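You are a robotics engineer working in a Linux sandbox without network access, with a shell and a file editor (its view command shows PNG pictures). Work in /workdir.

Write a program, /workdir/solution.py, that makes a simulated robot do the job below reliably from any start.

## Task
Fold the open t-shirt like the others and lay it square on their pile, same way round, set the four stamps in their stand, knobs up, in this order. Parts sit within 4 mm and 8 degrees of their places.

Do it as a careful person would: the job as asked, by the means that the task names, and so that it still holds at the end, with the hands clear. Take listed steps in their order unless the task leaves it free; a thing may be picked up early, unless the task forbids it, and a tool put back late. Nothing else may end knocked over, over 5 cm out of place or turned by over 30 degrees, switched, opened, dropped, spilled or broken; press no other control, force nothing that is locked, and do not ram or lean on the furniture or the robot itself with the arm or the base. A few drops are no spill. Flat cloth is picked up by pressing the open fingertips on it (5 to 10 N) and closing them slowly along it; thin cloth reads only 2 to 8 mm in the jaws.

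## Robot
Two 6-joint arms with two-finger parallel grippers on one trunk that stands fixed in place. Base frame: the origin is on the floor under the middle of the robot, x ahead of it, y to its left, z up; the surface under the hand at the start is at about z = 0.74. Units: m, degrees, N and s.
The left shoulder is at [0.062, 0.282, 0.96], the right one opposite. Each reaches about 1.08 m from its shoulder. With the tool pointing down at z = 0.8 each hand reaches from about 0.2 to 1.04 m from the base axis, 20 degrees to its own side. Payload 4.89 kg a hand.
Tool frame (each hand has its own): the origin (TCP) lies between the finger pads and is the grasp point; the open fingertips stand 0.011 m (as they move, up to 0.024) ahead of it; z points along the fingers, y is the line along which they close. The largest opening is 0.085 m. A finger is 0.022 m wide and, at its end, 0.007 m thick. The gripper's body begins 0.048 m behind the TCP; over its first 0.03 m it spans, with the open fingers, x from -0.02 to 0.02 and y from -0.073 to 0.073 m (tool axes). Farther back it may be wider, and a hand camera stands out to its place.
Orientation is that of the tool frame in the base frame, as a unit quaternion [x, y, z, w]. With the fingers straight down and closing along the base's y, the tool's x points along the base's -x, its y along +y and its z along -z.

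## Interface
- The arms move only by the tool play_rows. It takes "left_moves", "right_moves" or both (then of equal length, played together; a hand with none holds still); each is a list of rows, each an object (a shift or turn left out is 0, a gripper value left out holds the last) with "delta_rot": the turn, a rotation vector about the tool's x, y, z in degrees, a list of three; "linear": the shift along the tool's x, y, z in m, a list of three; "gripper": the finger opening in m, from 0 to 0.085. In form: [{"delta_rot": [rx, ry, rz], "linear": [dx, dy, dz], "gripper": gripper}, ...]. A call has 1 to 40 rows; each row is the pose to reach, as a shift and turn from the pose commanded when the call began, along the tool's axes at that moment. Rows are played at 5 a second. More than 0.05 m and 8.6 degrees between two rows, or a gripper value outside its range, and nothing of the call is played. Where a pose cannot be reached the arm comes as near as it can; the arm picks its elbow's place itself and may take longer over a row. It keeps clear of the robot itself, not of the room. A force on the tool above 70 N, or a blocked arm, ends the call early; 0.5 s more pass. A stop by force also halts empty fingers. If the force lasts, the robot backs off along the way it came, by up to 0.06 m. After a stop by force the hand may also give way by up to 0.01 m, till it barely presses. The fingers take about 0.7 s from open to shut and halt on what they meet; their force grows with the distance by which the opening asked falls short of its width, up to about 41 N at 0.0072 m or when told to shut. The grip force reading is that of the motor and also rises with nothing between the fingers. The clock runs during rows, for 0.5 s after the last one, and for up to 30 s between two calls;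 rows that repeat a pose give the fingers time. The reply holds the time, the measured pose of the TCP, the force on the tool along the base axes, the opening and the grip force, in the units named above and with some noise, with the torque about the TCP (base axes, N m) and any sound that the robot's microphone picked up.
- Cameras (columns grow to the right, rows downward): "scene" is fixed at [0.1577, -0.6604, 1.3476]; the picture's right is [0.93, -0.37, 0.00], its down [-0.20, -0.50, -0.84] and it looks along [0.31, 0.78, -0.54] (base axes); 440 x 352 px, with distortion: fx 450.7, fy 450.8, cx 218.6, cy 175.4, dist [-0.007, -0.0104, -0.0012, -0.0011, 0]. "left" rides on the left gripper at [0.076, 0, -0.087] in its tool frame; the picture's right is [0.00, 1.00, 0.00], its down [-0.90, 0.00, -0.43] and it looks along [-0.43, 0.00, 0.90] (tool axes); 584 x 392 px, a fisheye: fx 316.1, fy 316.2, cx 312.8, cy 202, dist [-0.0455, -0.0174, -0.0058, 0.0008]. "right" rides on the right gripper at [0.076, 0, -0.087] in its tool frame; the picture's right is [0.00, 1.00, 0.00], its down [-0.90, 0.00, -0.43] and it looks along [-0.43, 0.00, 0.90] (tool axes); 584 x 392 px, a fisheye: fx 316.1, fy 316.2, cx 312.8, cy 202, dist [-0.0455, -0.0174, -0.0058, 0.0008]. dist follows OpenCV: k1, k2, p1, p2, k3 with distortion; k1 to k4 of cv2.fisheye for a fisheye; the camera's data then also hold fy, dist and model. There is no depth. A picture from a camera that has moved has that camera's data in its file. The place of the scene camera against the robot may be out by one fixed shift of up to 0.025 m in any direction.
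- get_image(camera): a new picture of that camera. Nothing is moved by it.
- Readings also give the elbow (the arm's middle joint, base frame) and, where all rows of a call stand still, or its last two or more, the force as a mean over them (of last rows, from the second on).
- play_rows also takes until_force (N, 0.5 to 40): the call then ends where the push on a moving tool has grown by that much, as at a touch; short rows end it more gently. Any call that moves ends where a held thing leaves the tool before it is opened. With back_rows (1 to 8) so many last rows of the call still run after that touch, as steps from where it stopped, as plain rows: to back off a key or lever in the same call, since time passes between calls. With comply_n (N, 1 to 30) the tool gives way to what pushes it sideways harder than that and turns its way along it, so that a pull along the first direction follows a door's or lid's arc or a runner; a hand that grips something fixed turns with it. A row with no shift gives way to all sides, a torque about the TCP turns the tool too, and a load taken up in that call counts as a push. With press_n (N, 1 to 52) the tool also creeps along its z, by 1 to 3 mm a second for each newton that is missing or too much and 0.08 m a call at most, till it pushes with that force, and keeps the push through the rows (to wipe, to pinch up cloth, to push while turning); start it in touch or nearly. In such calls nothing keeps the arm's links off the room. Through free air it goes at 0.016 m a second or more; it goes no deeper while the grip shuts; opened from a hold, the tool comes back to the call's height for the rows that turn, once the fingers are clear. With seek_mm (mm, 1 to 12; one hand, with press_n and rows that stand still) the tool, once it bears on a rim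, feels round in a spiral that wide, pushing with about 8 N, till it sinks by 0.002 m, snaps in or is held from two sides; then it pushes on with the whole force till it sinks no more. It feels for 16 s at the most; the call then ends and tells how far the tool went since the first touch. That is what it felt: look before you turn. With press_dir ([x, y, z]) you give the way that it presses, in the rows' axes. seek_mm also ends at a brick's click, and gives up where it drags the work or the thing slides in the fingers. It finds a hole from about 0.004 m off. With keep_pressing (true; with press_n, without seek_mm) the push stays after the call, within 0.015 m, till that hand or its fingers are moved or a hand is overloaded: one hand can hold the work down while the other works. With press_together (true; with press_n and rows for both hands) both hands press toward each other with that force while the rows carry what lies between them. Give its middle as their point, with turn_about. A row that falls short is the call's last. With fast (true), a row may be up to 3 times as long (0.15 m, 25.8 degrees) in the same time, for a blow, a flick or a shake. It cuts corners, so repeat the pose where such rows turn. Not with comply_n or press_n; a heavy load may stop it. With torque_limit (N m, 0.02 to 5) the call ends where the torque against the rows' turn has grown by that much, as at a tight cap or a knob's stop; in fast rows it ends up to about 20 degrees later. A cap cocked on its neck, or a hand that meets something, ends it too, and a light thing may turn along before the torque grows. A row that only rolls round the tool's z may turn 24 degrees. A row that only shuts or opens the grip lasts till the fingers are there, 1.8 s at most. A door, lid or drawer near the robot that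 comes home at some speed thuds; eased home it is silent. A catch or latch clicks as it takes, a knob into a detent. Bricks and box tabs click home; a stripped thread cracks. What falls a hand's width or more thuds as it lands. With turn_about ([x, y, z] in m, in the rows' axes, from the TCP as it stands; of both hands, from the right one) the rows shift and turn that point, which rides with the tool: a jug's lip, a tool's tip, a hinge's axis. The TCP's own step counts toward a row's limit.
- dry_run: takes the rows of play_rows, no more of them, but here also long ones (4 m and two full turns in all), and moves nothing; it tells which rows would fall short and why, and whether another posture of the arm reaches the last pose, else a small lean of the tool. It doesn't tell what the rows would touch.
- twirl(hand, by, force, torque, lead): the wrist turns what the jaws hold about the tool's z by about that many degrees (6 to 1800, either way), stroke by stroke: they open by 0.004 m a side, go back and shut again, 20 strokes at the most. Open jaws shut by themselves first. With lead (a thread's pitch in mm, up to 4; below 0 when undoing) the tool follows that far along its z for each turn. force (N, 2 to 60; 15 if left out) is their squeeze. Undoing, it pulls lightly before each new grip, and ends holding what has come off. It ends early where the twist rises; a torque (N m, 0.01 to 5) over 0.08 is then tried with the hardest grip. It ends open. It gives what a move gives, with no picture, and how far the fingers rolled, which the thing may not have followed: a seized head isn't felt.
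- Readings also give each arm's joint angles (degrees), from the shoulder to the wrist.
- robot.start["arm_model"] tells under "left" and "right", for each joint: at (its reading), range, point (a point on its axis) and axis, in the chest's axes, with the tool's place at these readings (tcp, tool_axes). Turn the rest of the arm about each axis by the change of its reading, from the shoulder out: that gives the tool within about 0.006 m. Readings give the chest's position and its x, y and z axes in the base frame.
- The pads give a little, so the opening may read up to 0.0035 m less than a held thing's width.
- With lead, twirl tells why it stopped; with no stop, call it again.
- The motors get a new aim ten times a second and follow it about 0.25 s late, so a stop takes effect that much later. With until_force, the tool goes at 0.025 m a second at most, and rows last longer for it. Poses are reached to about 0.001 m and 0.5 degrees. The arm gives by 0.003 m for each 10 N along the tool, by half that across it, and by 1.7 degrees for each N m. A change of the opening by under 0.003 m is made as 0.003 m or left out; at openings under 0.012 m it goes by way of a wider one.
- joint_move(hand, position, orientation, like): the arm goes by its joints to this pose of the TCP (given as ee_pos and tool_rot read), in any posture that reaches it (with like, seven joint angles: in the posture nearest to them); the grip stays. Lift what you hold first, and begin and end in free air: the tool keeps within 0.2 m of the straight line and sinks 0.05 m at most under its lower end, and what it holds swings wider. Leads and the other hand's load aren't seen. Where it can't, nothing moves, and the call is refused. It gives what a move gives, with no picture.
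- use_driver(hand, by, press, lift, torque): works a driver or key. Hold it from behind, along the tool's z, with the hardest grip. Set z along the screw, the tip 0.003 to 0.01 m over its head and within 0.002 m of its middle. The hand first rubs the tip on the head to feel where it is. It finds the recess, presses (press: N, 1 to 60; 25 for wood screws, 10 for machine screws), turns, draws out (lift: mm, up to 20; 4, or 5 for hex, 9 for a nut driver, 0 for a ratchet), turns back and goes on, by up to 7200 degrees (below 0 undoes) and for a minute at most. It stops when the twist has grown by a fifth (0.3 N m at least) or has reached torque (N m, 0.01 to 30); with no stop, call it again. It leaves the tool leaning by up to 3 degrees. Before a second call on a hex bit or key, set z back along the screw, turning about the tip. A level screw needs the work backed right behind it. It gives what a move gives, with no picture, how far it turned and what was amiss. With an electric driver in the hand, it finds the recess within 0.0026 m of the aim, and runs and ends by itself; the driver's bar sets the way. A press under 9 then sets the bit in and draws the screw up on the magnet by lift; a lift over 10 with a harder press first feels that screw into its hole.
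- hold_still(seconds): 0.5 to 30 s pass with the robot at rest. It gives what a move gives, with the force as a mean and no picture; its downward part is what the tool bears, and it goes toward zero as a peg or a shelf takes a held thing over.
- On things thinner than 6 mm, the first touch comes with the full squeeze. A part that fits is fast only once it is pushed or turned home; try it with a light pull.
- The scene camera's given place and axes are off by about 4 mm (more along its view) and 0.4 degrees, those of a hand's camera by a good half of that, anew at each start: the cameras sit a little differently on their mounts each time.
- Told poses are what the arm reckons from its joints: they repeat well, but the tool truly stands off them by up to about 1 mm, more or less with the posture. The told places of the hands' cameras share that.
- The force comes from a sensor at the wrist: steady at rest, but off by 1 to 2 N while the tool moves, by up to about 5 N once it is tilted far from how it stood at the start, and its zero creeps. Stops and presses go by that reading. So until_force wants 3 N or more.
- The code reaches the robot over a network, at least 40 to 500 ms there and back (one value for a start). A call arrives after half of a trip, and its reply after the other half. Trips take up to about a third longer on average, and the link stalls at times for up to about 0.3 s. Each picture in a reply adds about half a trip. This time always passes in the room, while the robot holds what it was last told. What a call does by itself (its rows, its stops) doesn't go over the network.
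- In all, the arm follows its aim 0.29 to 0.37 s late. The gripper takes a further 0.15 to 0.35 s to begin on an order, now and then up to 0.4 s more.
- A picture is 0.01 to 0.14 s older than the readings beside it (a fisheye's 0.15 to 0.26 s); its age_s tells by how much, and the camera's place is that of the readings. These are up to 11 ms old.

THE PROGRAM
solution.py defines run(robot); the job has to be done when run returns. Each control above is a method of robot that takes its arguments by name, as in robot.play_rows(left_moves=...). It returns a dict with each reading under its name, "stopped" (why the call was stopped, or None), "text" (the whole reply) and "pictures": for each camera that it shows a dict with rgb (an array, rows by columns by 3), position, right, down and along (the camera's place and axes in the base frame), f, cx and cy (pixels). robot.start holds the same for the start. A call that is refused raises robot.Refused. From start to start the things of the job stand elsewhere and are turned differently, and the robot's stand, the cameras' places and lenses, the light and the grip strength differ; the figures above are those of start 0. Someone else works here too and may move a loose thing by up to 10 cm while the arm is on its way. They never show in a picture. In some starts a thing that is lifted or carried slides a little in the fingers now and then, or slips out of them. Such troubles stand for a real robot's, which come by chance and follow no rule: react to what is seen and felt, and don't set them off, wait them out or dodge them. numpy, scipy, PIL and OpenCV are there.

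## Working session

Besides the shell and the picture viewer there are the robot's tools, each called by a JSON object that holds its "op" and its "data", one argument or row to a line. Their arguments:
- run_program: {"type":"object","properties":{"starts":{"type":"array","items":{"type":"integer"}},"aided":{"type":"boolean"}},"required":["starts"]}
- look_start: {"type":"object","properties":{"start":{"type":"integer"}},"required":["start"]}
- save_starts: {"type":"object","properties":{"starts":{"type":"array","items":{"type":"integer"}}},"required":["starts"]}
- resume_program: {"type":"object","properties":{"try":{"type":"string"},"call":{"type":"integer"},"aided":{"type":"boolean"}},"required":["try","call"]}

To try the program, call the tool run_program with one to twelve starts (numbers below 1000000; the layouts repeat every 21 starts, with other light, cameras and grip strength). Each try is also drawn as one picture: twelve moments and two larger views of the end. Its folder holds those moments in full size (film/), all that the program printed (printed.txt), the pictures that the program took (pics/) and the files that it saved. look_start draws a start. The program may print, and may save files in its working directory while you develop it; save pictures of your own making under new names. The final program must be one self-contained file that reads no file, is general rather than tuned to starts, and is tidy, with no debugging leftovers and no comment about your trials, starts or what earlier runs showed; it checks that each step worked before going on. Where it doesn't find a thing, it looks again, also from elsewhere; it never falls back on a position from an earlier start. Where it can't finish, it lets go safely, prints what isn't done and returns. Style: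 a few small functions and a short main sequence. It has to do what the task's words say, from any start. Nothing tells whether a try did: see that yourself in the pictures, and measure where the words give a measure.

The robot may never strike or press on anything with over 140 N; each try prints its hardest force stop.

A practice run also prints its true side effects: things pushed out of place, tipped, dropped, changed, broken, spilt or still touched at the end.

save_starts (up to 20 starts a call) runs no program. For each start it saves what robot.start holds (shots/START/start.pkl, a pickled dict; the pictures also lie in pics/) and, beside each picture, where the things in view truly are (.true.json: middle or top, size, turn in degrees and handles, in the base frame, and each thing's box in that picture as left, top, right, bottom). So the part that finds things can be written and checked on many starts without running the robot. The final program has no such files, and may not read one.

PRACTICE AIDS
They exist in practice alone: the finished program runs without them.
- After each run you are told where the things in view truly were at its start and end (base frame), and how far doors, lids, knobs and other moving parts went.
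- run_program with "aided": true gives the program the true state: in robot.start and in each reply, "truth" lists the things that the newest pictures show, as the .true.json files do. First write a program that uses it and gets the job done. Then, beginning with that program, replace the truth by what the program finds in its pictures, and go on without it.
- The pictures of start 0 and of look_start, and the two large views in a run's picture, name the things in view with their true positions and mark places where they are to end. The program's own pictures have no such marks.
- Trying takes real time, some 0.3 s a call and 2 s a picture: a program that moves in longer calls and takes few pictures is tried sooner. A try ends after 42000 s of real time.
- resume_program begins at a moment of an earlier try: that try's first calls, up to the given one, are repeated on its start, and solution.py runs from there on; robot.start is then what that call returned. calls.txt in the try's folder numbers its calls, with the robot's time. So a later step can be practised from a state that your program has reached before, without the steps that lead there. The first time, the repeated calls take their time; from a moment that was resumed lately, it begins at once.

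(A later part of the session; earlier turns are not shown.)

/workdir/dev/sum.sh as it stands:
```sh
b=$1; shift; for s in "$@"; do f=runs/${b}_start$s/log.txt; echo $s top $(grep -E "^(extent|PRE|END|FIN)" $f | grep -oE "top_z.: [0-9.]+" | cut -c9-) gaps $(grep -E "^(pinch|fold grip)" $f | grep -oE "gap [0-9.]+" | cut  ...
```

{"op": "run_program", "data": {
  "starts": [3,9,14,17,0,11,8,1,5,2,6,18],
  "aided": true
}}

```text
start 3: the program ran to its end; ended at 157 s after 126 calls; force stops 0; side effects: none; picture: runs/024_start3/film.png
truly, at the start (base frame, m): blue t-shirt middle [0.744, 0.25, 0.742], its own corners (two of the hem, then the upper outer ends) [[0.966, 0.428, 0.742], [0.984, 0.096, 0.742], [0.642, -0.008, 0.743], [0.616, 0.496, 0.743]], the middle of its top edge [0.541, 0.239, 0.742], 100% lying open; round stamp middle [0.789, 0.005, 0.763], turned -69.0 degrees; round stamp middle [0.901, -0.16, 0.763], turned -62.0 degrees; round stamp middle [0.863, 0.042, 0.763], turned -89.0 degrees; round stamp middle [0.83, -0.077, 0.763], turned 30.0 degrees; stamp stand middle [0.685, -0.15, 0.749], turned 90.0 degrees; napkin middle [0.37, 0.26, 0.741], its own corners [[0.206, 0.127, 0.741], [0.502, 0.097, 0.742], [0.528, 0.392, 0.741], [0.242, 0.422, 0.741]], 99% lying open; hexagonal resist block middle [0.5, 0.545, 0.758], turned -73.0 degrees; blue indigo pot middle [0.425, 0.545, 0.766], turned -90.0 degrees; kit case middle [0.395, -0.11, 0.757], turned -90.0 degrees; triangular resist block middle [0.356, 0.547, 0.758], turned -73.0 degrees
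truly, at the end (base frame, m): blue t-shirt middle [0.81, 0.668, 0.795], its own corners (two of the hem, then the upper outer ends) [[0.86, 0.623, 0.797], [0.833, 0.705, 0.792], [0.801, 0.639, 0.792], [0.767, 0.732, 0.783]], the middle of its top edge [0.713, 0.632, 0.783], 25% lying open; round stamp middle [0.789, 0.005, 0.763], turned -69.0 degrees; round stamp middle [0.901, -0.16, 0.763], turned -62.0 degrees; round stamp middle [0.863, 0.042, 0.763], turned -89.0 degrees; round stamp middle [0.83, -0.077, 0.763], turned 30.0 degrees; stamp stand middle [0.685, -0.15, 0.749], turned 90.0 degrees; folded blue t-shirt middle [0.791, 0.684, 0.771], turned 107.0 degrees; folded blue t-shirt middle [0.793, 0.676, 0.75], turned 104.0 degrees; kit case middle [0.395, -0.11, 0.757], turned -90.0 degrees; hexagonal resist block middle [0.5, 0.545, 0.758], turned -73.0 degrees; square resist block middle [0.462, 0.625, 0.758], turned -73.0 degrees; blue indigo pot middle [0.425, 0.545, 0.766], turned -90.0 degrees

start 9: the program ran to its end; ended at 150 s after 124 calls; force stops 0; side effects: none; picture: runs/024_start9/film.png
truly, at the start (base frame, m): blue t-shirt middle [0.744, 0.25, 0.742], its own corners (two of the hem, then the upper outer ends) [[0.966, 0.428, 0.742], [0.984, 0.096, 0.742], [0.642, -0.008, 0.743], [0.616, 0.496, 0.743]], the middle of its top edge [0.541, 0.239, 0.742], 100% lying open; round stamp middle [0.874, 0.031, 0.763], turned -140.0 degrees; round stamp middle [0.849, -0.147, 0.763], turned 6.0 degrees; round stamp middle [0.84, -0.058, 0.763], turned 106.0 degrees; round stamp middle [0.955, -0.162, 0.763], turned -105.0 degrees; kit case middle [0.395, -0.11, 0.757], turned -90.0 degrees; stamp stand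 middle [0.685, -0.15, 0.749], turned 90.0 degrees; hexagonal resist block middle [0.5, 0.545, 0.758], turned -73.0 degrees; blue indigo pot middle [0.425, 0.545, 0.766], turned -90.0 degrees; folded blue t-shirt middle [0.776, 0.655, 0.771], turned 98.0 degrees
truly, at the end (base frame, m): blue t-shirt middle [0.775, 0.599, 0.783], its own corners (two of the hem, then the upper outer ends) [[0.81, 0.54, 0.754], [0.805, 0.65, 0.783], [0.78, 0.61, 0.783], [0.691, 0.431, 0.741]], the middle of its top edge [0.711, 0.586, 0.783], 29% lying open; round stamp middle [0.874, 0.031, 0.763], turned -140.0 degrees; round stamp middle [0.849, -0.147, 0.763], turned 6.0 degrees; round stamp middle [0.84, -0.058, 0.763], turned 106.0 degrees; round stamp middle [0.955, -0.162, 0.763], turned -105.0 degrees; stamp stand middle [0.685, -0.15, 0.749], turned 90.0 degrees; folded blue t-shirt middle [0.776, 0.655, 0.771], turned 98.0 degrees; folded blue t-shirt middle [0.776, 0.647, 0.75], turned 95.0 degrees; hexagonal resist block middle [0.5, 0.545, 0.758], turned -73.0 degrees; kit case middle [0.395, -0.11, 0.757], turned -90.0 degrees; square resist block middle [0.462, 0.625, 0.758], turned -73.0 degrees; blue indigo pot middle [0.425, 0.545, 0.766], turned -90.0 degrees

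start 14: the program ran to its end; ended at 169 s after 121 calls; force stops 0; side effects: none; picture: runs/024_start14/film.png
truly, at the start (base frame, m): blue t-shirt middle [0.744, 0.25, 0.742], its own corners (two of the hem, then the upper outer ends) [[0.966, 0.428, 0.742], [0.984, 0.096, 0.742], [0.642, -0.008, 0.743], [0.616, 0.496, 0.743]], the middle of its top edge [0.541, 0.239, 0.742], 100% lying open; round stamp middle [0.831, 0.015, 0.763], turned 92.0 degrees; round stamp middle [0.949, -0.202, 0.763], turned -81.0 degrees; round stamp middle [0.773, -0.263, 0.763], turned 153.0 degrees; round stamp middle [0.817, -0.178, 0.763], turned -119.0 degrees; kit case middle [0.395, -0.11, 0.757], turned -90.0 degrees; napkin middle [0.37, 0.26, 0.741], its own corners [[0.206, 0.127, 0.741], [0.502, 0.097, 0.742], [0.528, 0.392, 0.741], [0.242, 0.422, 0.741]], 99% lying open; stamp stand middle [0.685, -0.15, 0.749], turned 90.0 degrees
truly, at the end (base frame, m): blue t-shirt middle [0.792, 0.631, 0.787], its own corners (two of the hem, then the upper outer ends) [[0.849, 0.591, 0.776], [0.826, 0.67, 0.796], [0.775, 0.605, 0.787], [0.738, 0.701, 0.786]], the middle of its top edge [0.694, 0.583, 0.784], 23% lying open; round stamp middle [0.831, 0.015, 0.763], turned 92.0 degrees; round stamp middle [0.949, -0.202, 0.763], turned -81.0 degrees; round stamp middle [0.773, -0.263, 0.763], turned 153.0 degrees; round stamp middle [0.817, -0.178, 0.763], turned -119.0 degrees; stamp stand middle [0.685, -0.15, 0.749], turned 90.0 degrees; folded blue t-shirt middle [0.759, 0.678, 0.771], turned 112.0 degrees; kit case middle [0.395, -0.11, 0.757], turned -90.0 degrees; hexagonal resist block middle [0.5, 0.545, 0.758], turned -73.0 degrees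; square resist block middle [0.462, 0.625, 0.758], turned -73.0 degrees; blue indigo pot middle [0.425, 0.545, 0.766], turned -90.0 degrees

start 17: the program ran to its end; ended at 189 s after 135 calls; force stops 0; side effects: none; picture: runs/024_start17/film.png
truly, at the start (base frame, m): blue t-shirt middle [0.744, 0.25, 0.742], its own corners (two of the hem, then the upper outer ends) [[0.966, 0.428, 0.742], [0.984, 0.096, 0.742], [0.642, -0.008, 0.743], [0.616, 0.496, 0.743]], the middle of its top edge [0.541, 0.239, 0.742], 100% lying open; round stamp middle [0.871, -0.106, 0.763], turned 81.0 degrees; round stamp middle [0.946, -0.071, 0.763], turned -66.0 degrees; round stamp middle [0.923, -0.187, 0.763], turned -144.0 degrees; round stamp middle [0.842, -0.003, 0.763], turned 104.0 degrees; kit case middle [0.395, -0.11, 0.757], turned -90.0 degrees; stamp stand middle [0.685, -0.15, 0.749], turned 90.0 degrees; hexagonal resist block middle [0.5, 0.545, 0.758], turned -73.0 degrees; blue indigo pot middle [0.425, 0.545, 0.766], turned -90.0 degrees; napkin middle [0.37, 0.26, 0.741], its own corners [[0.206, 0.127, 0.741], [0.502, 0.097, 0.742], [0.528, 0.392, 0.741], [0.242, 0.422, 0.741]], 99% lying open; folded blue t-shirt middle [0.776, 0.65, 0.771], turned 77.0 degrees; folded blue t-shirt middle [0.778, 0.648, 0.75], turned 74.0 degrees; square resist block middle [0.462, 0.625, 0.758], turned -73.0 degrees; triangular resist block middle [0.356, 0.547, 0.758], turned -73.0 degrees
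truly, at the end (base frame, m): blue t-shirt middle [0.782, 0.637, 0.796], its own corners (two of the hem, then the upper outer ends) [[0.806, 0.58, 0.791], [0.818, 0.656, 0.789], [0.763, 0.619, 0.805], [0.775, 0.719, 0.784]], the middle of its top edge [0.667, 0.643, 0.783], 25% lying open; round stamp middle [0.871, -0.106, 0.763], turned 81.0 degrees; round stamp middle [0.946, -0.071, 0.763], turned -66.0 degrees; round stamp middle [0.923, -0.187, 0.763], turned -144.0 degrees; round stamp middle [0.842, -0.003, 0.763], turned 104.0 degrees; stamp stand middle [0.685, -0.15, 0.749], turned 90.0 degrees; folded blue t-shirt middle [0.776, 0.65, 0.771], turned 77.0 degrees; folded blue t-shirt middle [0.778, 0.648, 0.75], turned 74.0 degrees; hexagonal resist block middle [0.5, 0.545, 0.758], turned -73.0 degrees; blue indigo pot middle [0.425, 0.545, 0.766], turned -90.0 degrees; square resist block middle [0.462, 0.625, 0.758], turned -73.0 degrees; kit case middle [0.395, -0.11, 0.757], turned -90.0 degrees; red madder pot middle [0.387, 0.625, 0.766], turned -90.0 degrees; triangular resist block middle [0.356, 0.547, 0.758], turned -73.0 degrees; napkin middle [0.37, 0.26, 0.741], its own corners [[0.206, 0.127, 0.741], [0.502, 0.097, 0.742], [0.528, 0.392, 0.741], [0.242, 0.422, 0.741]], 99% lying open

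start 0: the program ran to its end; ended at 136 s after 125 calls; force stops 0; side effects: none; picture: runs/024_start0/film.png
truly, at the start (base frame, m): blue t-shirt middle [0.506, -0.25, 0.742], its own corners (two of the hem, then the upper outer ends) [[0.283, -0.428, 0.742], [0.266, -0.096, 0.742], [0.608, 0.008, 0.743], [0.634, -0.496, 0.743]], the middle of its top edge [0.709, -0.239, 0.742], 100% lying open; round stamp middle [0.33, 0.109, 0.763], turned 72.0 degrees; round stamp middle [0.319, 0.242, 0.763], turned 2.0 degrees; round stamp middle [0.407, -0.052, 0.763], turned -17.0 degrees; round stamp middle [0.457, 0.216, 0.763], turned 17.0 degrees; stamp stand middle [0.565, 0.15, 0.749], turned -90.0 degrees; kit case middle [0.855, 0.11, 0.757], turned 90.0 degrees; napkin middle [0.88, -0.26, 0.741], its own corners [[1.044, -0.128, 0.741], [0.748, -0.097, 0.742], [0.722, -0.392, 0.741], [1.008, -0.422, 0.741]], 99% lying open; hexagonal resist block middle [0.75, -0.545, 0.758], turned 107.0 degrees
truly, at the end (base frame, m): blue t-shirt middle [0.455, -0.573, 0.791], its own corners (two of the hem, then the upper outer ends) [[0.427, -0.519, 0.784], [0.415, -0.583, 0.794], [0.464, -0.541, 0.8], [0.469, -0.655, 0.783]], the middle of its top edge [0.566, -0.575, 0.783], 24% lying open; round stamp middle [0.33, 0.109, 0.763], turned 72.0 degrees; round stamp middle [0.319, 0.242, 0.763], turned 2.0 degrees; round stamp middle [0.407, -0.052, 0.763], turned -17.0 degrees; round stamp middle [0.457, 0.216, 0.763], turned 17.0 degrees; folded blue t-shirt middle [0.465, -0.621, 0.771], turned -98.0 degrees; kit case middle [0.855, 0.11, 0.757], turned 90.0 degrees; folded blue t-shirt middle [0.464, -0.624, 0.75], turned -100.0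 degrees; stamp stand middle [0.565, 0.15, 0.749], turned -90.0 degrees; hexagonal resist block middle [0.75, -0.545, 0.758], turned 107.0 degrees; blue indigo pot middle [0.825, -0.545, 0.766], turned 90.0 degrees; square resist block middle [0.788, -0.625, 0.758], turned 107.0 degrees; napkin middle [0.88, -0.26, 0.741], its own corners [[1.044, -0.128, 0.741], [0.748, -0.097, 0.742], [0.722, -0.392, 0.741], [1.008, -0.422, 0.741]], 99% lying open; red madder pot middle [0.863, -0.625, 0.766], turned 90.0 degrees; triangular resist block middle [0.893, -0.547, 0.758], turned 107.0 degrees

start 11: the program ran to its end; ended at 175 s after 127 calls; force stops 0; side effects: none; picture: runs/024_start11/film.png
truly, at the start (base frame, m): blue t-shirt middle [0.506, -0.25, 0.742], its own corners (two of the hem, then the upper outer ends) [[0.283, -0.428, 0.742], [0.266, -0.096, 0.742], [0.608, 0.008, 0.743], [0.634, -0.496, 0.743]], the middle of its top edge [0.709, -0.239, 0.742], 100% lying open; round stamp middle [0.33, 0.267, 0.763], turned 78.0 degrees; round stamp middle [0.392, 0.081, 0.763], turned 101.0 degrees; round stamp middle [0.371, 0.16, 0.763], turned -15.0 degrees; round stamp middle [0.44, 0.239, 0.763], turned -103.0 degrees; stamp stand middle [0.565, 0.15, 0.749], turned -90.0 degrees; kit case middle [0.855, 0.11, 0.757], turned 90.0 degrees
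truly, at the end (base frame, m): blue t-shirt middle [0.52, -0.62, 0.796], its own corners (two of the hem, then the upper outer ends) [[0.503, -0.558, 0.791], [0.474, -0.625, 0.786], [0.542, -0.607, 0.79], [0.518, -0.692, 0.783]], the middle of its top edge [0.619, -0.657, 0.784], 25% lying open; round stamp middle [0.33, 0.267, 0.763], turned 78.0 degrees; round stamp middle [0.392, 0.081, 0.763], turned 101.0 degrees; round stamp middle [0.371, 0.16, 0.763], turned -15.0 degrees; round stamp middle [0.44, 0.239, 0.763], turned -103.0 degrees; hexagonal resist block middle [0.75, -0.545, 0.758], turned 107.0 degrees; folded blue t-shirt middle [0.524, -0.636, 0.771], turned -109.0 degrees; kit case middle [0.855, 0.11, 0.757], turned 90.0 degrees; folded blue t-shirt middle [0.522, -0.631, 0.75], turned -111.0 degrees; stamp stand middle [0.565, 0.15, 0.749], turned -90.0 degrees; blue indigo pot middle [0.825, -0.545, 0.766], turned 90.0 degrees; square resist block middle [0.788, -0.625, 0.758], turned 107.0 degrees; triangular resist block middle [0.893, -0.547, 0.758], turned 107.0 degrees; red madder pot middle [0.863, -0.625, 0.766], turned 90.0 degrees; napkin middle [0.88, -0.26, 0.741], its own corners [[1.044, -0.128, 0.741], [0.748, -0.097, 0.742], [0.722, -0.392, 0.741], [1.008, -0.422, 0.741]], 99% lying open; purple logwood pot middle [0.938, -0.625, 0.766], turned 90.0 degrees

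start 8: the program ran to its end; ended at 153 s after 125 calls; force stops 0; side effects: none; picture: runs/024_start8/film.png
truly, at the start (base frame, m): blue t-shirt middle [0.506, -0.25, 0.742], its own corners (two of the hem, then the upper outer ends) [[0.283, -0.428, 0.742], [0.266, -0.096, 0.742], [0.608, 0.008, 0.743], [0.634, -0.496, 0.743]], the middle of its top edge [0.709, -0.239, 0.742], 100% lying open; round stamp middle [0.372, 0.023, 0.763], turned 159.0 degrees; round stamp middle [0.34, 0.112, 0.763], turned -35.0 degrees; round stamp middle [0.453, 0.128, 0.763], turned 5.0 degrees; round stamp middle [0.429, 0.231, 0.763], turned -81.0 degrees; stamp stand middle [0.565, 0.15, 0.749], turned -90.0 degrees; napkin middle [0.88, -0.26, 0.741], its own corners [[1.044, -0.128, 0.741], [0.748, -0.097, 0.742], [0.722, -0.392, 0.741], [1.008, -0.422, 0.741]], 99% lying open; kit case middle [0.855, 0.11, 0.757], turned 90.0 degrees; hexagonal resist block middle [0.75, -0.545, 0.758], turned 107.0 degrees
truly, at the end (base frame, m): blue t-shirt middle [0.418, -0.558, 0.788], its own corners (two of the hem, then the upper outer ends) [[0.386, -0.504, 0.787], [0.373, -0.585, 0.787], [0.424, -0.534, 0.79], [0.452, -0.621, 0.784]], the middle of its top edge [0.527, -0.539, 0.783], 24% lying open; round stamp middle [0.372, 0.023, 0.763], turned 159.0 degrees; round stamp middle [0.34, 0.112, 0.763], turned -35.0 degrees; round stamp middle [0.453, 0.128, 0.763], turned 5.0 degrees; round stamp middle [0.429, 0.231, 0.763], turned -81.0 degrees; folded blue t-shirt middle [0.437, -0.609, 0.771], turned -80.0 degrees; stamp stand middle [0.565, 0.15, 0.749], turned -90.0 degrees; folded blue t-shirt middle [0.437, -0.6, 0.75], turned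 -83.0 degrees; kit case middle [0.855, 0.11, 0.757], turned 90.0 degrees; hexagonal resist block middle [0.75, -0.545, 0.758], turned 107.0 degrees

start 1: the program ran to its end; ended at 159 s after 127 calls; force stops 0; side effects: none; picture: runs/024_start1/film.png
truly, at the start (base frame, m): blue t-shirt middle [0.744, 0.2, 0.742], its own corners (two of the hem, then the upper outer ends) [[0.966, 0.378, 0.742], [0.984, 0.046, 0.742], [0.642, -0.058, 0.743], [0.616, 0.446, 0.743]], the middle of its top edge [0.541, 0.189, 0.742], 100% lying open; round stamp middle [0.914, -0.312, 0.763], turned 148.0 degrees; round stamp middle [0.873, -0.218, 0.763], turned 143.0 degrees; round stamp middle [0.855, -0.135, 0.763], turned 81.0 degrees; round stamp middle [0.78, -0.216, 0.763], turned -12.0 degrees; napkin middle [0.37, 0.21, 0.741], its own corners [[0.206, 0.077, 0.741], [0.502, 0.047, 0.742], [0.528, 0.342, 0.741], [0.242, 0.372, 0.741]], 99% lying open; stamp stand middle [0.685, -0.2, 0.749], turned 90.0 degrees; kit case middle [0.395, -0.16, 0.757], turned -90.0 degrees
truly, at the end (base frame, m): blue t-shirt middle [0.759, 0.612, 0.787], its own corners (two of the hem, then the upper outer ends) [[0.752, 0.503, 0.742], [0.792, 0.687, 0.792], [0.762, 0.602, 0.783], [0.763, 0.418, 0.747]], the middle of its top edge [0.667, 0.594, 0.786], 33% lying open; round stamp middle [0.914, -0.312, 0.763], turned 148.0 degrees; round stamp middle [0.873, -0.218, 0.763], turned 143.0 degrees; round stamp middle [0.855, -0.135, 0.763], turned 81.0 degrees; round stamp middle [0.78, -0.216, 0.763], turned -12.0 degrees; stamp stand middle [0.685, -0.2, 0.749], turned 90.0 degrees; folded blue t-shirt middle [0.746, 0.638, 0.771], turned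 108.0 degrees; folded blue t-shirt middle [0.748, 0.631, 0.75], turned 105.0 degrees; hexagonal resist block middle [0.5, 0.495, 0.758], turned -73.0 degrees; kit case middle [0.395, -0.16, 0.757], turned -90.0 degrees; square resist block middle [0.462, 0.575, 0.758], turned -73.0 degrees; blue indigo pot middle [0.425, 0.495, 0.766], turned -90.0 degrees

start 5: the program ran to its end; ended at 175 s after 122 calls; force stops 0; side effects: none; picture: runs/024_start5/film.png
truly, at the start (base frame, m): blue t-shirt middle [0.744, 0.2, 0.742], its own corners (two of the hem, then the upper outer ends) [[0.966, 0.378, 0.742], [0.984, 0.046, 0.742], [0.642, -0.058, 0.743], [0.616, 0.446, 0.743]], the middle of its top edge [0.541, 0.189, 0.742], 100% lying open; round stamp middle [0.837, -0.062, 0.763], turned 48.0 degrees; round stamp middle [0.89, -0.214, 0.763], turned 178.0 degrees; round stamp middle [0.901, -0.299, 0.763], turned -14.0 degrees; round stamp middle [0.958, -0.092, 0.763], turned -167.0 degrees; stamp stand middle [0.685, -0.2, 0.749], turned 90.0 degrees; kit case middle [0.395, -0.16, 0.757], turned -90.0 degrees; napkin middle [0.37, 0.21, 0.741], its own corners [[0.206, 0.077, 0.741], [0.502, 0.047, 0.742], [0.528, 0.342, 0.741], [0.242, 0.372, 0.741]], 99% lying open; hexagonal resist block middle [0.5, 0.495, 0.758], turned -73.0 degrees; blue indigo pot middle [0.425, 0.495, 0.766], turned -90.0 degrees
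truly, at the end (base frame, m): blue t-shirt middle [0.76, 0.529, 0.783], its own corners (two of the hem, then the upper outer ends) [[0.724, 0.439, 0.742], [0.818, 0.581, 0.783], [0.763, 0.54, 0.782], [0.657, 0.344, 0.747]], the middle of its top edge [0.693, 0.55, 0.783], 33% lying open; round stamp middle [0.837, -0.062, 0.763], turned 48.0 degrees; round stamp middle [0.89, -0.214, 0.763], turned 178.0 degrees; round stamp middle [0.901, -0.299, 0.763], turned -14.0 degrees; round stamp middle [0.958, -0.092, 0.763], turned -167.0 degrees; stamp stand middle [0.685, -0.2, 0.749], turned 90.0 degrees; folded blue t-shirt middle [0.773, 0.59, 0.771], turned 75.0 degrees; folded blue t-shirt middle [0.775, 0.587, 0.75], turned 72.0 degrees; hexagonal resist block middle [0.5, 0.495, 0.758], turned -73.0 degrees; blue indigo pot middle [0.425, 0.495, 0.766], turned -90.0 degrees; square resist block middle [0.462, 0.575, 0.758], turned -73.0 degrees; kit case middle [0.395, -0.16, 0.757], turned -90.0 degrees; red madder pot middle [0.387, 0.575, 0.766], turned -90.0 degrees; triangular resist block middle [0.356, 0.497, 0.758], turned -73.0 degrees; napkin middle [0.37, 0.21, 0.741], its own corners [[0.206, 0.077, 0.741], [0.502, 0.047, 0.742], [0.528, 0.342, 0.741], [0.242, 0.372, 0.741]], 99% lying open

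start 2: the program ran to its end; ended at 181 s after 143 calls; force stops 0; side effects: none; picture: runs/024_start2/film.png
truly, at the start (base frame, m): blue t-shirt middle [0.744, 0.15, 0.742], its own corners (two of the hem, then the upper outer ends) [[0.966, 0.328, 0.742], [0.984, -0.004, 0.742], [0.642, -0.108, 0.743], [0.616, 0.396, 0.743]], the middle of its top edge [0.541, 0.139, 0.742], 100% lying open; round stamp middle [0.922, -0.083, 0.763], turned -154.0 degrees; round stamp middle [0.78, -0.139, 0.763], turned 20.0 degrees; round stamp middle [0.857, -0.17, 0.763], turned -144.0 degrees; round stamp middle [0.873, -0.365, 0.763], turned 126.0 degrees; napkin middle [0.37, 0.16, 0.741], its own corners [[0.206, 0.027, 0.741], [0.502, -0.003, 0.742], [0.528, 0.292, 0.741], [0.242, 0.322, 0.741]], 99% lying open; kit case middle [0.395, -0.21, 0.757], turned -90.0 degrees; stamp stand middle [0.685, -0.25, 0.749], turned 90.0 degrees; hexagonal resist block middle [0.5, 0.445, 0.758], turned -73.0 degrees; blue indigo pot middle [0.425, 0.445, 0.766], turned -90.0 degrees
truly, at the end (base frame, m): blue t-shirt middle [0.724, 0.467, 0.78], its own corners (two of the hem, then the upper outer ends) [[0.724, 0.387, 0.742], [0.745, 0.493, 0.788], [0.731, 0.491, 0.783], [0.627, 0.285, 0.748]], the middle of its top edge [0.63, 0.471, 0.783], 39% lying open; round stamp middle [0.922, -0.083, 0.763], turned -154.0 degrees; round stamp middle [0.78, -0.139, 0.763], turned 20.0 degrees; round stamp middle [0.857, -0.17, 0.763], turned -144.0 degrees; round stamp middle [0.873, -0.365, 0.763], turned 126.0 degrees; stamp stand middle [0.685, -0.25, 0.749], turned 90.0 degrees; folded blue t-shirt middle [0.739, 0.531, 0.771], turned 77.0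 degrees; folded blue t-shirt middle [0.741, 0.53, 0.75], turned 75.0 degrees; hexagonal resist block middle [0.5, 0.445, 0.758], turned -73.0 degrees; blue indigo pot middle [0.425, 0.445, 0.766], turned -90.0 degrees; square resist block middle [0.462, 0.525, 0.758], turned -73.0 degrees; kit case middle [0.395, -0.21, 0.757], turned -90.0 degrees; napkin middle [0.37, 0.16, 0.741], its own corners [[0.206, 0.027, 0.741], [0.502, -0.003, 0.742], [0.528, 0.292, 0.741], [0.242, 0.322, 0.741]], 99% lying open; triangular resist block middle [0.356, 0.447, 0.758], turned -73.0 degrees; red madder pot middle [0.387, 0.525, 0.766], turned -90.0 degrees; purple logwood pot middle [0.312, 0.525, 0.766], turned -90.0 degrees

start 6: the program ran to its end; ended at 150 s after 128 calls; force stops 0; side effects: none; picture: runs/024_start6/film.png
truly, at the start (base frame, m): blue t-shirt middle [0.744, 0.1, 0.742], its own corners (two of the hem, then the upper outer ends) [[0.966, 0.278, 0.742], [0.984, -0.054, 0.742], [0.642, -0.158, 0.743], [0.616, 0.346, 0.743]], the middle of its top edge [0.541, 0.089, 0.742], 100% lying open; round stamp middle [0.941, -0.304, 0.763], turned -176.0 degrees; round stamp middle [0.824, -0.414, 0.763], turned 106.0 degrees; round stamp middle [0.765, -0.201, 0.763], turned 160.0 degrees; round stamp middle [0.82, -0.318, 0.763], turned -175.0 degrees; stamp stand middle [0.685, -0.3, 0.749], turned 90.0 degrees; kit case middle [0.395, -0.26, 0.757], turned -90.0 degrees; hexagonal resist block middle [0.5, 0.395, 0.758], turned -73.0 degrees; napkin middle [0.37, 0.11, 0.741], its own corners [[0.206, -0.023, 0.741], [0.502, -0.053, 0.742], [0.528, 0.242, 0.741], [0.242, 0.272, 0.741]], 99% lying open; blue indigo pot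 middle [0.425, 0.395, 0.766], turned -90.0 degrees; square resist block middle [0.462, 0.475, 0.758], turned -73.0 degrees
truly, at the end (base frame, m): blue t-shirt middle [0.84, 0.456, 0.788], its own corners (two of the hem, then the upper outer ends) [[0.89, 0.424, 0.776], [0.884, 0.484, 0.787], [0.843, 0.412, 0.795], [0.789, 0.523, 0.784]], the middle of its top edge [0.75, 0.406, 0.784], 23% lying open; round stamp middle [0.941, -0.304, 0.763], turned -176.0 degrees; round stamp middle [0.824, -0.414, 0.763], turned 106.0 degrees; round stamp middle [0.765, -0.201, 0.763], turned 160.0 degrees; round stamp middle [0.82, -0.318, 0.763], turned -175.0 degrees; stamp stand middle [0.685, -0.3, 0.749], turned 90.0 degrees; folded blue t-shirt middle [0.801, 0.499, 0.771], turned 117.0 degrees; folded blue t-shirt middle [0.805, 0.501, 0.75], turned 115.0 degrees; kit case middle [0.395, -0.26, 0.757], turned -90.0 degrees

start 18: the program ran to its end; ended at 156 s after 194 calls; force stops 0; side effects: none; picture: runs/024_start18/film.png
truly, at the start (base frame, m): blue t-shirt middle [0.806, -0.25, 0.742], its own corners (two of the hem, then the upper outer ends) [[0.583, -0.428, 0.742], [0.566, -0.096, 0.742], [0.908, 0.008, 0.743], [0.934, -0.496, 0.743]], the middle of its top edge [1.009, -0.239, 0.742], 100% lying open; round stamp middle [0.771, 0.147, 0.763], turned -76.0 degrees; round stamp middle [0.657, 0.232, 0.763], turned -23.0 degrees; round stamp middle [0.722, 0.048, 0.763], turned -4.0 degrees; round stamp middle [0.6, 0.093, 0.763], turned -89.0 degrees
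truly, at the end (base frame, m): blue t-shirt middle [0.822, -0.638, 0.795], its own corners (two of the hem, then the upper outer ends) [[0.762, -0.611, 0.792], [0.79, -0.666, 0.786], [0.826, -0.617, 0.797], [0.871, -0.679, 0.783]], the middle of its top edge [0.909, -0.583, 0.784], 25% lying open; round stamp middle [0.771, 0.147, 0.763], turned -76.0 degrees; round stamp middle [0.657, 0.232, 0.763], turned -23.0 degrees; round stamp middle [0.722, 0.048, 0.763], turned -4.0 degrees; round stamp middle [0.6, 0.093, 0.763], turned -89.0 degrees; stamp stand middle [0.865, 0.15, 0.749], turned -90.0 degrees; folded blue t-shirt middle [0.834, -0.637, 0.771], turned -66.0 degrees; folded blue t-shirt middle [0.831, -0.636, 0.75], turned -68.0 degrees; hexagonal resist block middle [1.05, -0.545, 0.758], turned 107.0 degrees; kit case middle [1.155, 0.11, 0.757], turned 90.0 degrees; square resist block middle [1.088, -0.625, 0.758], turned 107.0 degrees; blue indigo pot middle [1.125, -0.545, 0.766], turned 90.0 degrees
```

```bash
cd /workdir; python3 dev/st2.py 024 3 9 14 17 0 11; cp out/m.png out/m1.png; python3 dev/st2.py 024 8 1 5 2 6 18; python3 dev/tr.py 024 3 9 14 17 0 11 8 1 5 2 6 18; bash dev/sum.sh 024 3 9 14 17 0 11 8 1 5 2 6 18 2>&1 | cut -c1-220; grep -h "SHORT\|reach" runs/024_*/log.txt | cut -c1-200
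```

```text
3 cuffs (102 -41 22)(107 46 35) neck (199 -2 2) box (-15 -89 15)(191 -91 9)(194 89 4)(-13 87 13) top 45
    END c (-13 20 55) neck (89 26 43) box (-110 -58 62)(77 -69 45)(110 95 46)(-100 110 52) tip (8 -52 43) top 78
9 cuffs (99 -39 26)(107 34 24) neck (202 4 2) box (-12 -94 17)(191 -97 3)(196 94 7)(-12 94 15) top 62
    END c (8 55 43) neck (73 59 43) box (-99 -46 50)(71 -48 51)(118 217 9)(63 212 16) tip (115 209 1) top 77
14 cuffs (113 -40 25)(110 49 34) neck (200 -5 2) box (-15 -87 18)(192 -91 12)(192 94 10)(-12 91 11) top 44
    END c (-12 55 47) neck (95 63 44) box (-111 -11 71)(74 -37 51)(119 115 20)(-97 135 16) tip (10 -29 46) top 77
17 cuffs (102 -34 20)(110 57 33) neck (199 0 2) box (-14 -73 13)(193 -86 10)(193 92 5)(-14 94 22) top 43
    END c (-8 11 56) neck (104 31 43) box (83 -71 62)(111 99 40)(-98 87 44)(-105 -58 56) tip (16 -67 44) top 85
0 cuffs (91 -41 23)(109 52 33) neck (199 -3 2) box (-15 -83 19)(195 -85 4)(196 86 8)(-11 91 29) top 43
    END c (-16 46 51) neck (93 59 43) box (80 -33 51)(113 116 32)(-101 119 14)(-106 -36 73) tip (8 -33 43) top 77
11 cuffs (99 -27 27)(109 51 30) neck (202 -3 2) box (-12 -82 23)(195 -90 10)(196 87 5)(-11 98 15) top 51
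    END c (-8 13 56) neck (96 11 44) box (84 -49 59)(111 87 37)(-93 104 51)(-104 -53 53) tip (12 -54 43) top 86
8 cuffs (103 -41 21)(106 42 30) neck (205 -2 2) box (-11 -90 10)(197 -90 11)(201 88 4)(-7 92 12) top 65
    END c (-9 53 48) neck (100 53 43) box (-93 -37 48)(80 -35 49)(124 118 28)(-91 137 26) tip (12 -14 44) top 80
1 cuffs (108 -58 31)(111 -14 38) neck (198 -6 2) box (-14 -93 10)(190 -96 7)(202 64 7)(-13 67 7) top 44
    END c (-4 28 47) neck (88 17 46) box (-107 -85 66)(84 -63 43)(60 209 5)(-31 154 3) tip (51 214 7) top 80
5 cuffs (104 -20 30)(108 8 43) neck (201 -6 2) box (-11 -92 18)(195 -96 6)(200 76 4)(-11 79 21) top 43
    END c (-3 62 43) neck (66 59 43) box (65 -48 43)(72 239 7)(-6 243 6)(-107 -39 66) tip (48 267 7) top 81
2 cuffs (98 11 21)(105 24 37) neck (201 -1 2) box (-78 -59 6)(201 -73 3)(196 87 9)(-64 92 6) top 41
    END c (0 65 40) neck (92 82 43) box (102 -5 52)(45 273 7)(-117 129 26)(-90 -43 48) tip (53 264 8) top 83
6 cuffs (107 -51 20)(103 55 35) neck (201 -3 2) box (-14 -84 19)(195 -84 5)(195 85 9)(-12 84 18) top 58
    END c (-15 56 48) neck (87 59 44) box (-108 -21 64)(84 -23 52)(114 119 24)(-99 132 23) tip (0 -26 44) top 75
18 cuffs (97 -37 22)(119 34 45) neck (201 -3 2) box (-13 -78 7)(195 -83 5)(197 86 9)(-9 94 11) top 59
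    END c (-11 3 55) neck (90 18 44) box (-110 -78 51)(73 -75 60)(107 82 47)(-99 90 57) tip (16 -53 43) top 82
3 top 0.837 0.818 gaps 0036 004 0036 0088 bad 0
9 top 0.823 0.817 gaps 004 0053 0021 0067 bad 0
14 top 0.842 0.817 gaps 0035 0035 0035 0089 bad 0
17 top 0.834 0.825 gaps 0039 0012 0037 0028 0092 bad 0
0 top 0.836 0.817 gaps 0032 0035 0032 0088 bad 0
11 top 0.843 0.826 gaps 0041 0041 0017 0031 0099 bad 0
8 top 0.835 0.82 gaps 0036 004 0036 0076 bad 0
1 top 0.829 0.82 gaps 0035 0035 0 0024 0092 bad 0
5 top 0.83 0.821 gaps 0036 0032 0029 008 bad 0
2 top 0.829 0.823 gaps 0017 0017 002 0 005 0023 0069 bad 0
6 top 0.839 0.815 gaps 0031 0037 0037 0077 bad 0
18 top 0.835 0.822 gaps 0034 0019 0027 0137 bad 0
  reach [0.771  0.6504] 347 [-13.4971 -58.4622] [-11.2476 -48.7185]
  reach [0.778  0.6808] 347 [-13.4971 -58.4622] [-10.1228 -43.8467]
  reach [0.7808 0.693 ] 347 [-13.4971 -58.4622] [-10.1228 -43.8467]
SHORT 0.0419 0.1 [0.797  0.7633 0.8341] t: 145.1 left hand out of reach, approached as far as the arm can: row 6 (row 6: joint 3 at its end (1 is at the shoulder); short by 0.006 m and 0.0 degrees) le
  reach [ 0.7584 -0.2515] 93 [-54.9246  -2.8785] [-12.8806   2.0785]
  reach [ 0.8467 -0.2469] 93 [-59.9178  -3.1402] [-15.3093   1.6533]
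  reach [ 0.9174 -0.2432] 93 [-59.9178  -3.1402] [-5.474   3.4789]
  reach [ 0.9528 -0.2413] 93 [-54.9246  -2.8785] [1.9544 4.4476]
  reach [ 0.8947 -0.2023] -27 [  2.8785 -54.9246] [  7.7167 -53.6629]
  reach [ 0.897  -0.1521] 3 [  3.0355 -57.9205] [  1.2037 -22.9685]
  reach [ 0.9003 -0.2143] 3 [  2.3609 -45.0493] [  2.0993 -40.0561]
  reach [ 0.8087 -0.5679] 384 [-20.3368  45.6773] [-16.2695  36.5418]
  reach [ 0.8268 -0.6085] 384 [-24.4042  54.8127] [-12.2021  27.4064]
  reach [ 0.839  -0.6359] 384 [-24.4042  54.8127] [-10.1684  22.8386]
  reach [ 0.8439 -0.6468] 384 [-24.4042  54.8127] [-10.1684  22.8386]
SHORT 0.035 0.3 [ 0.8722 -0.7105  0.8182] t: 118.5 right hand out of reach, approached as far as the arm can: row 2 (row 2: joint 3 at its end (1 is at the shoulder); short by 0.015 m and 0.0 degrees)
SHORT 0.0512 0.2 [ 0.8787 -0.7292  0.8444] t: 120.4 right hand out of reach, approached as far as the arm can: row 6 (row 6: joint 3 at its end (1 is at the shoulder); short by 0.016 m and 0.0 degrees
  reach [0.9572 0.1596] 273 [0. 0.] [ 0.5234 -9.9863]
  reach [0.9572 0.1596] 273 [0. 0.] [ 0.5234 -9.9863]
  reach [0.9572 0.1596] 273 [0. 0.] [ 0.5234 -9.9863]
  reach [0.7741 0.6135] 345 [-15.5291 -57.9555] [-14.235  -53.1259]
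SHORT 0.029 0.2 [0.7925 0.6819 0.8137] t: 128.5 left hand out of reach, approached as far as the arm can: row 2 (row 2: joint 3 at its end (1 is at the shoulder); short by 0.007 m and 0.0 degrees) lef
SHORT 0.059 0.4 [0.8025 0.7148 0.8501] t: 130.5 left hand out of reach, approached as far as the arm can: row 5 (row 5: joint 3 at its end (1 is at the shoulder); short by 0.006 m and 0.0 degrees) lef
  reach [0.9527 0.1104] 273 [0. 0.] [  0.785  -14.9794]
  reach [0.6625 0.0501] -27 [-3.6635 69.9041] [ 0.5975 67.2879]
```

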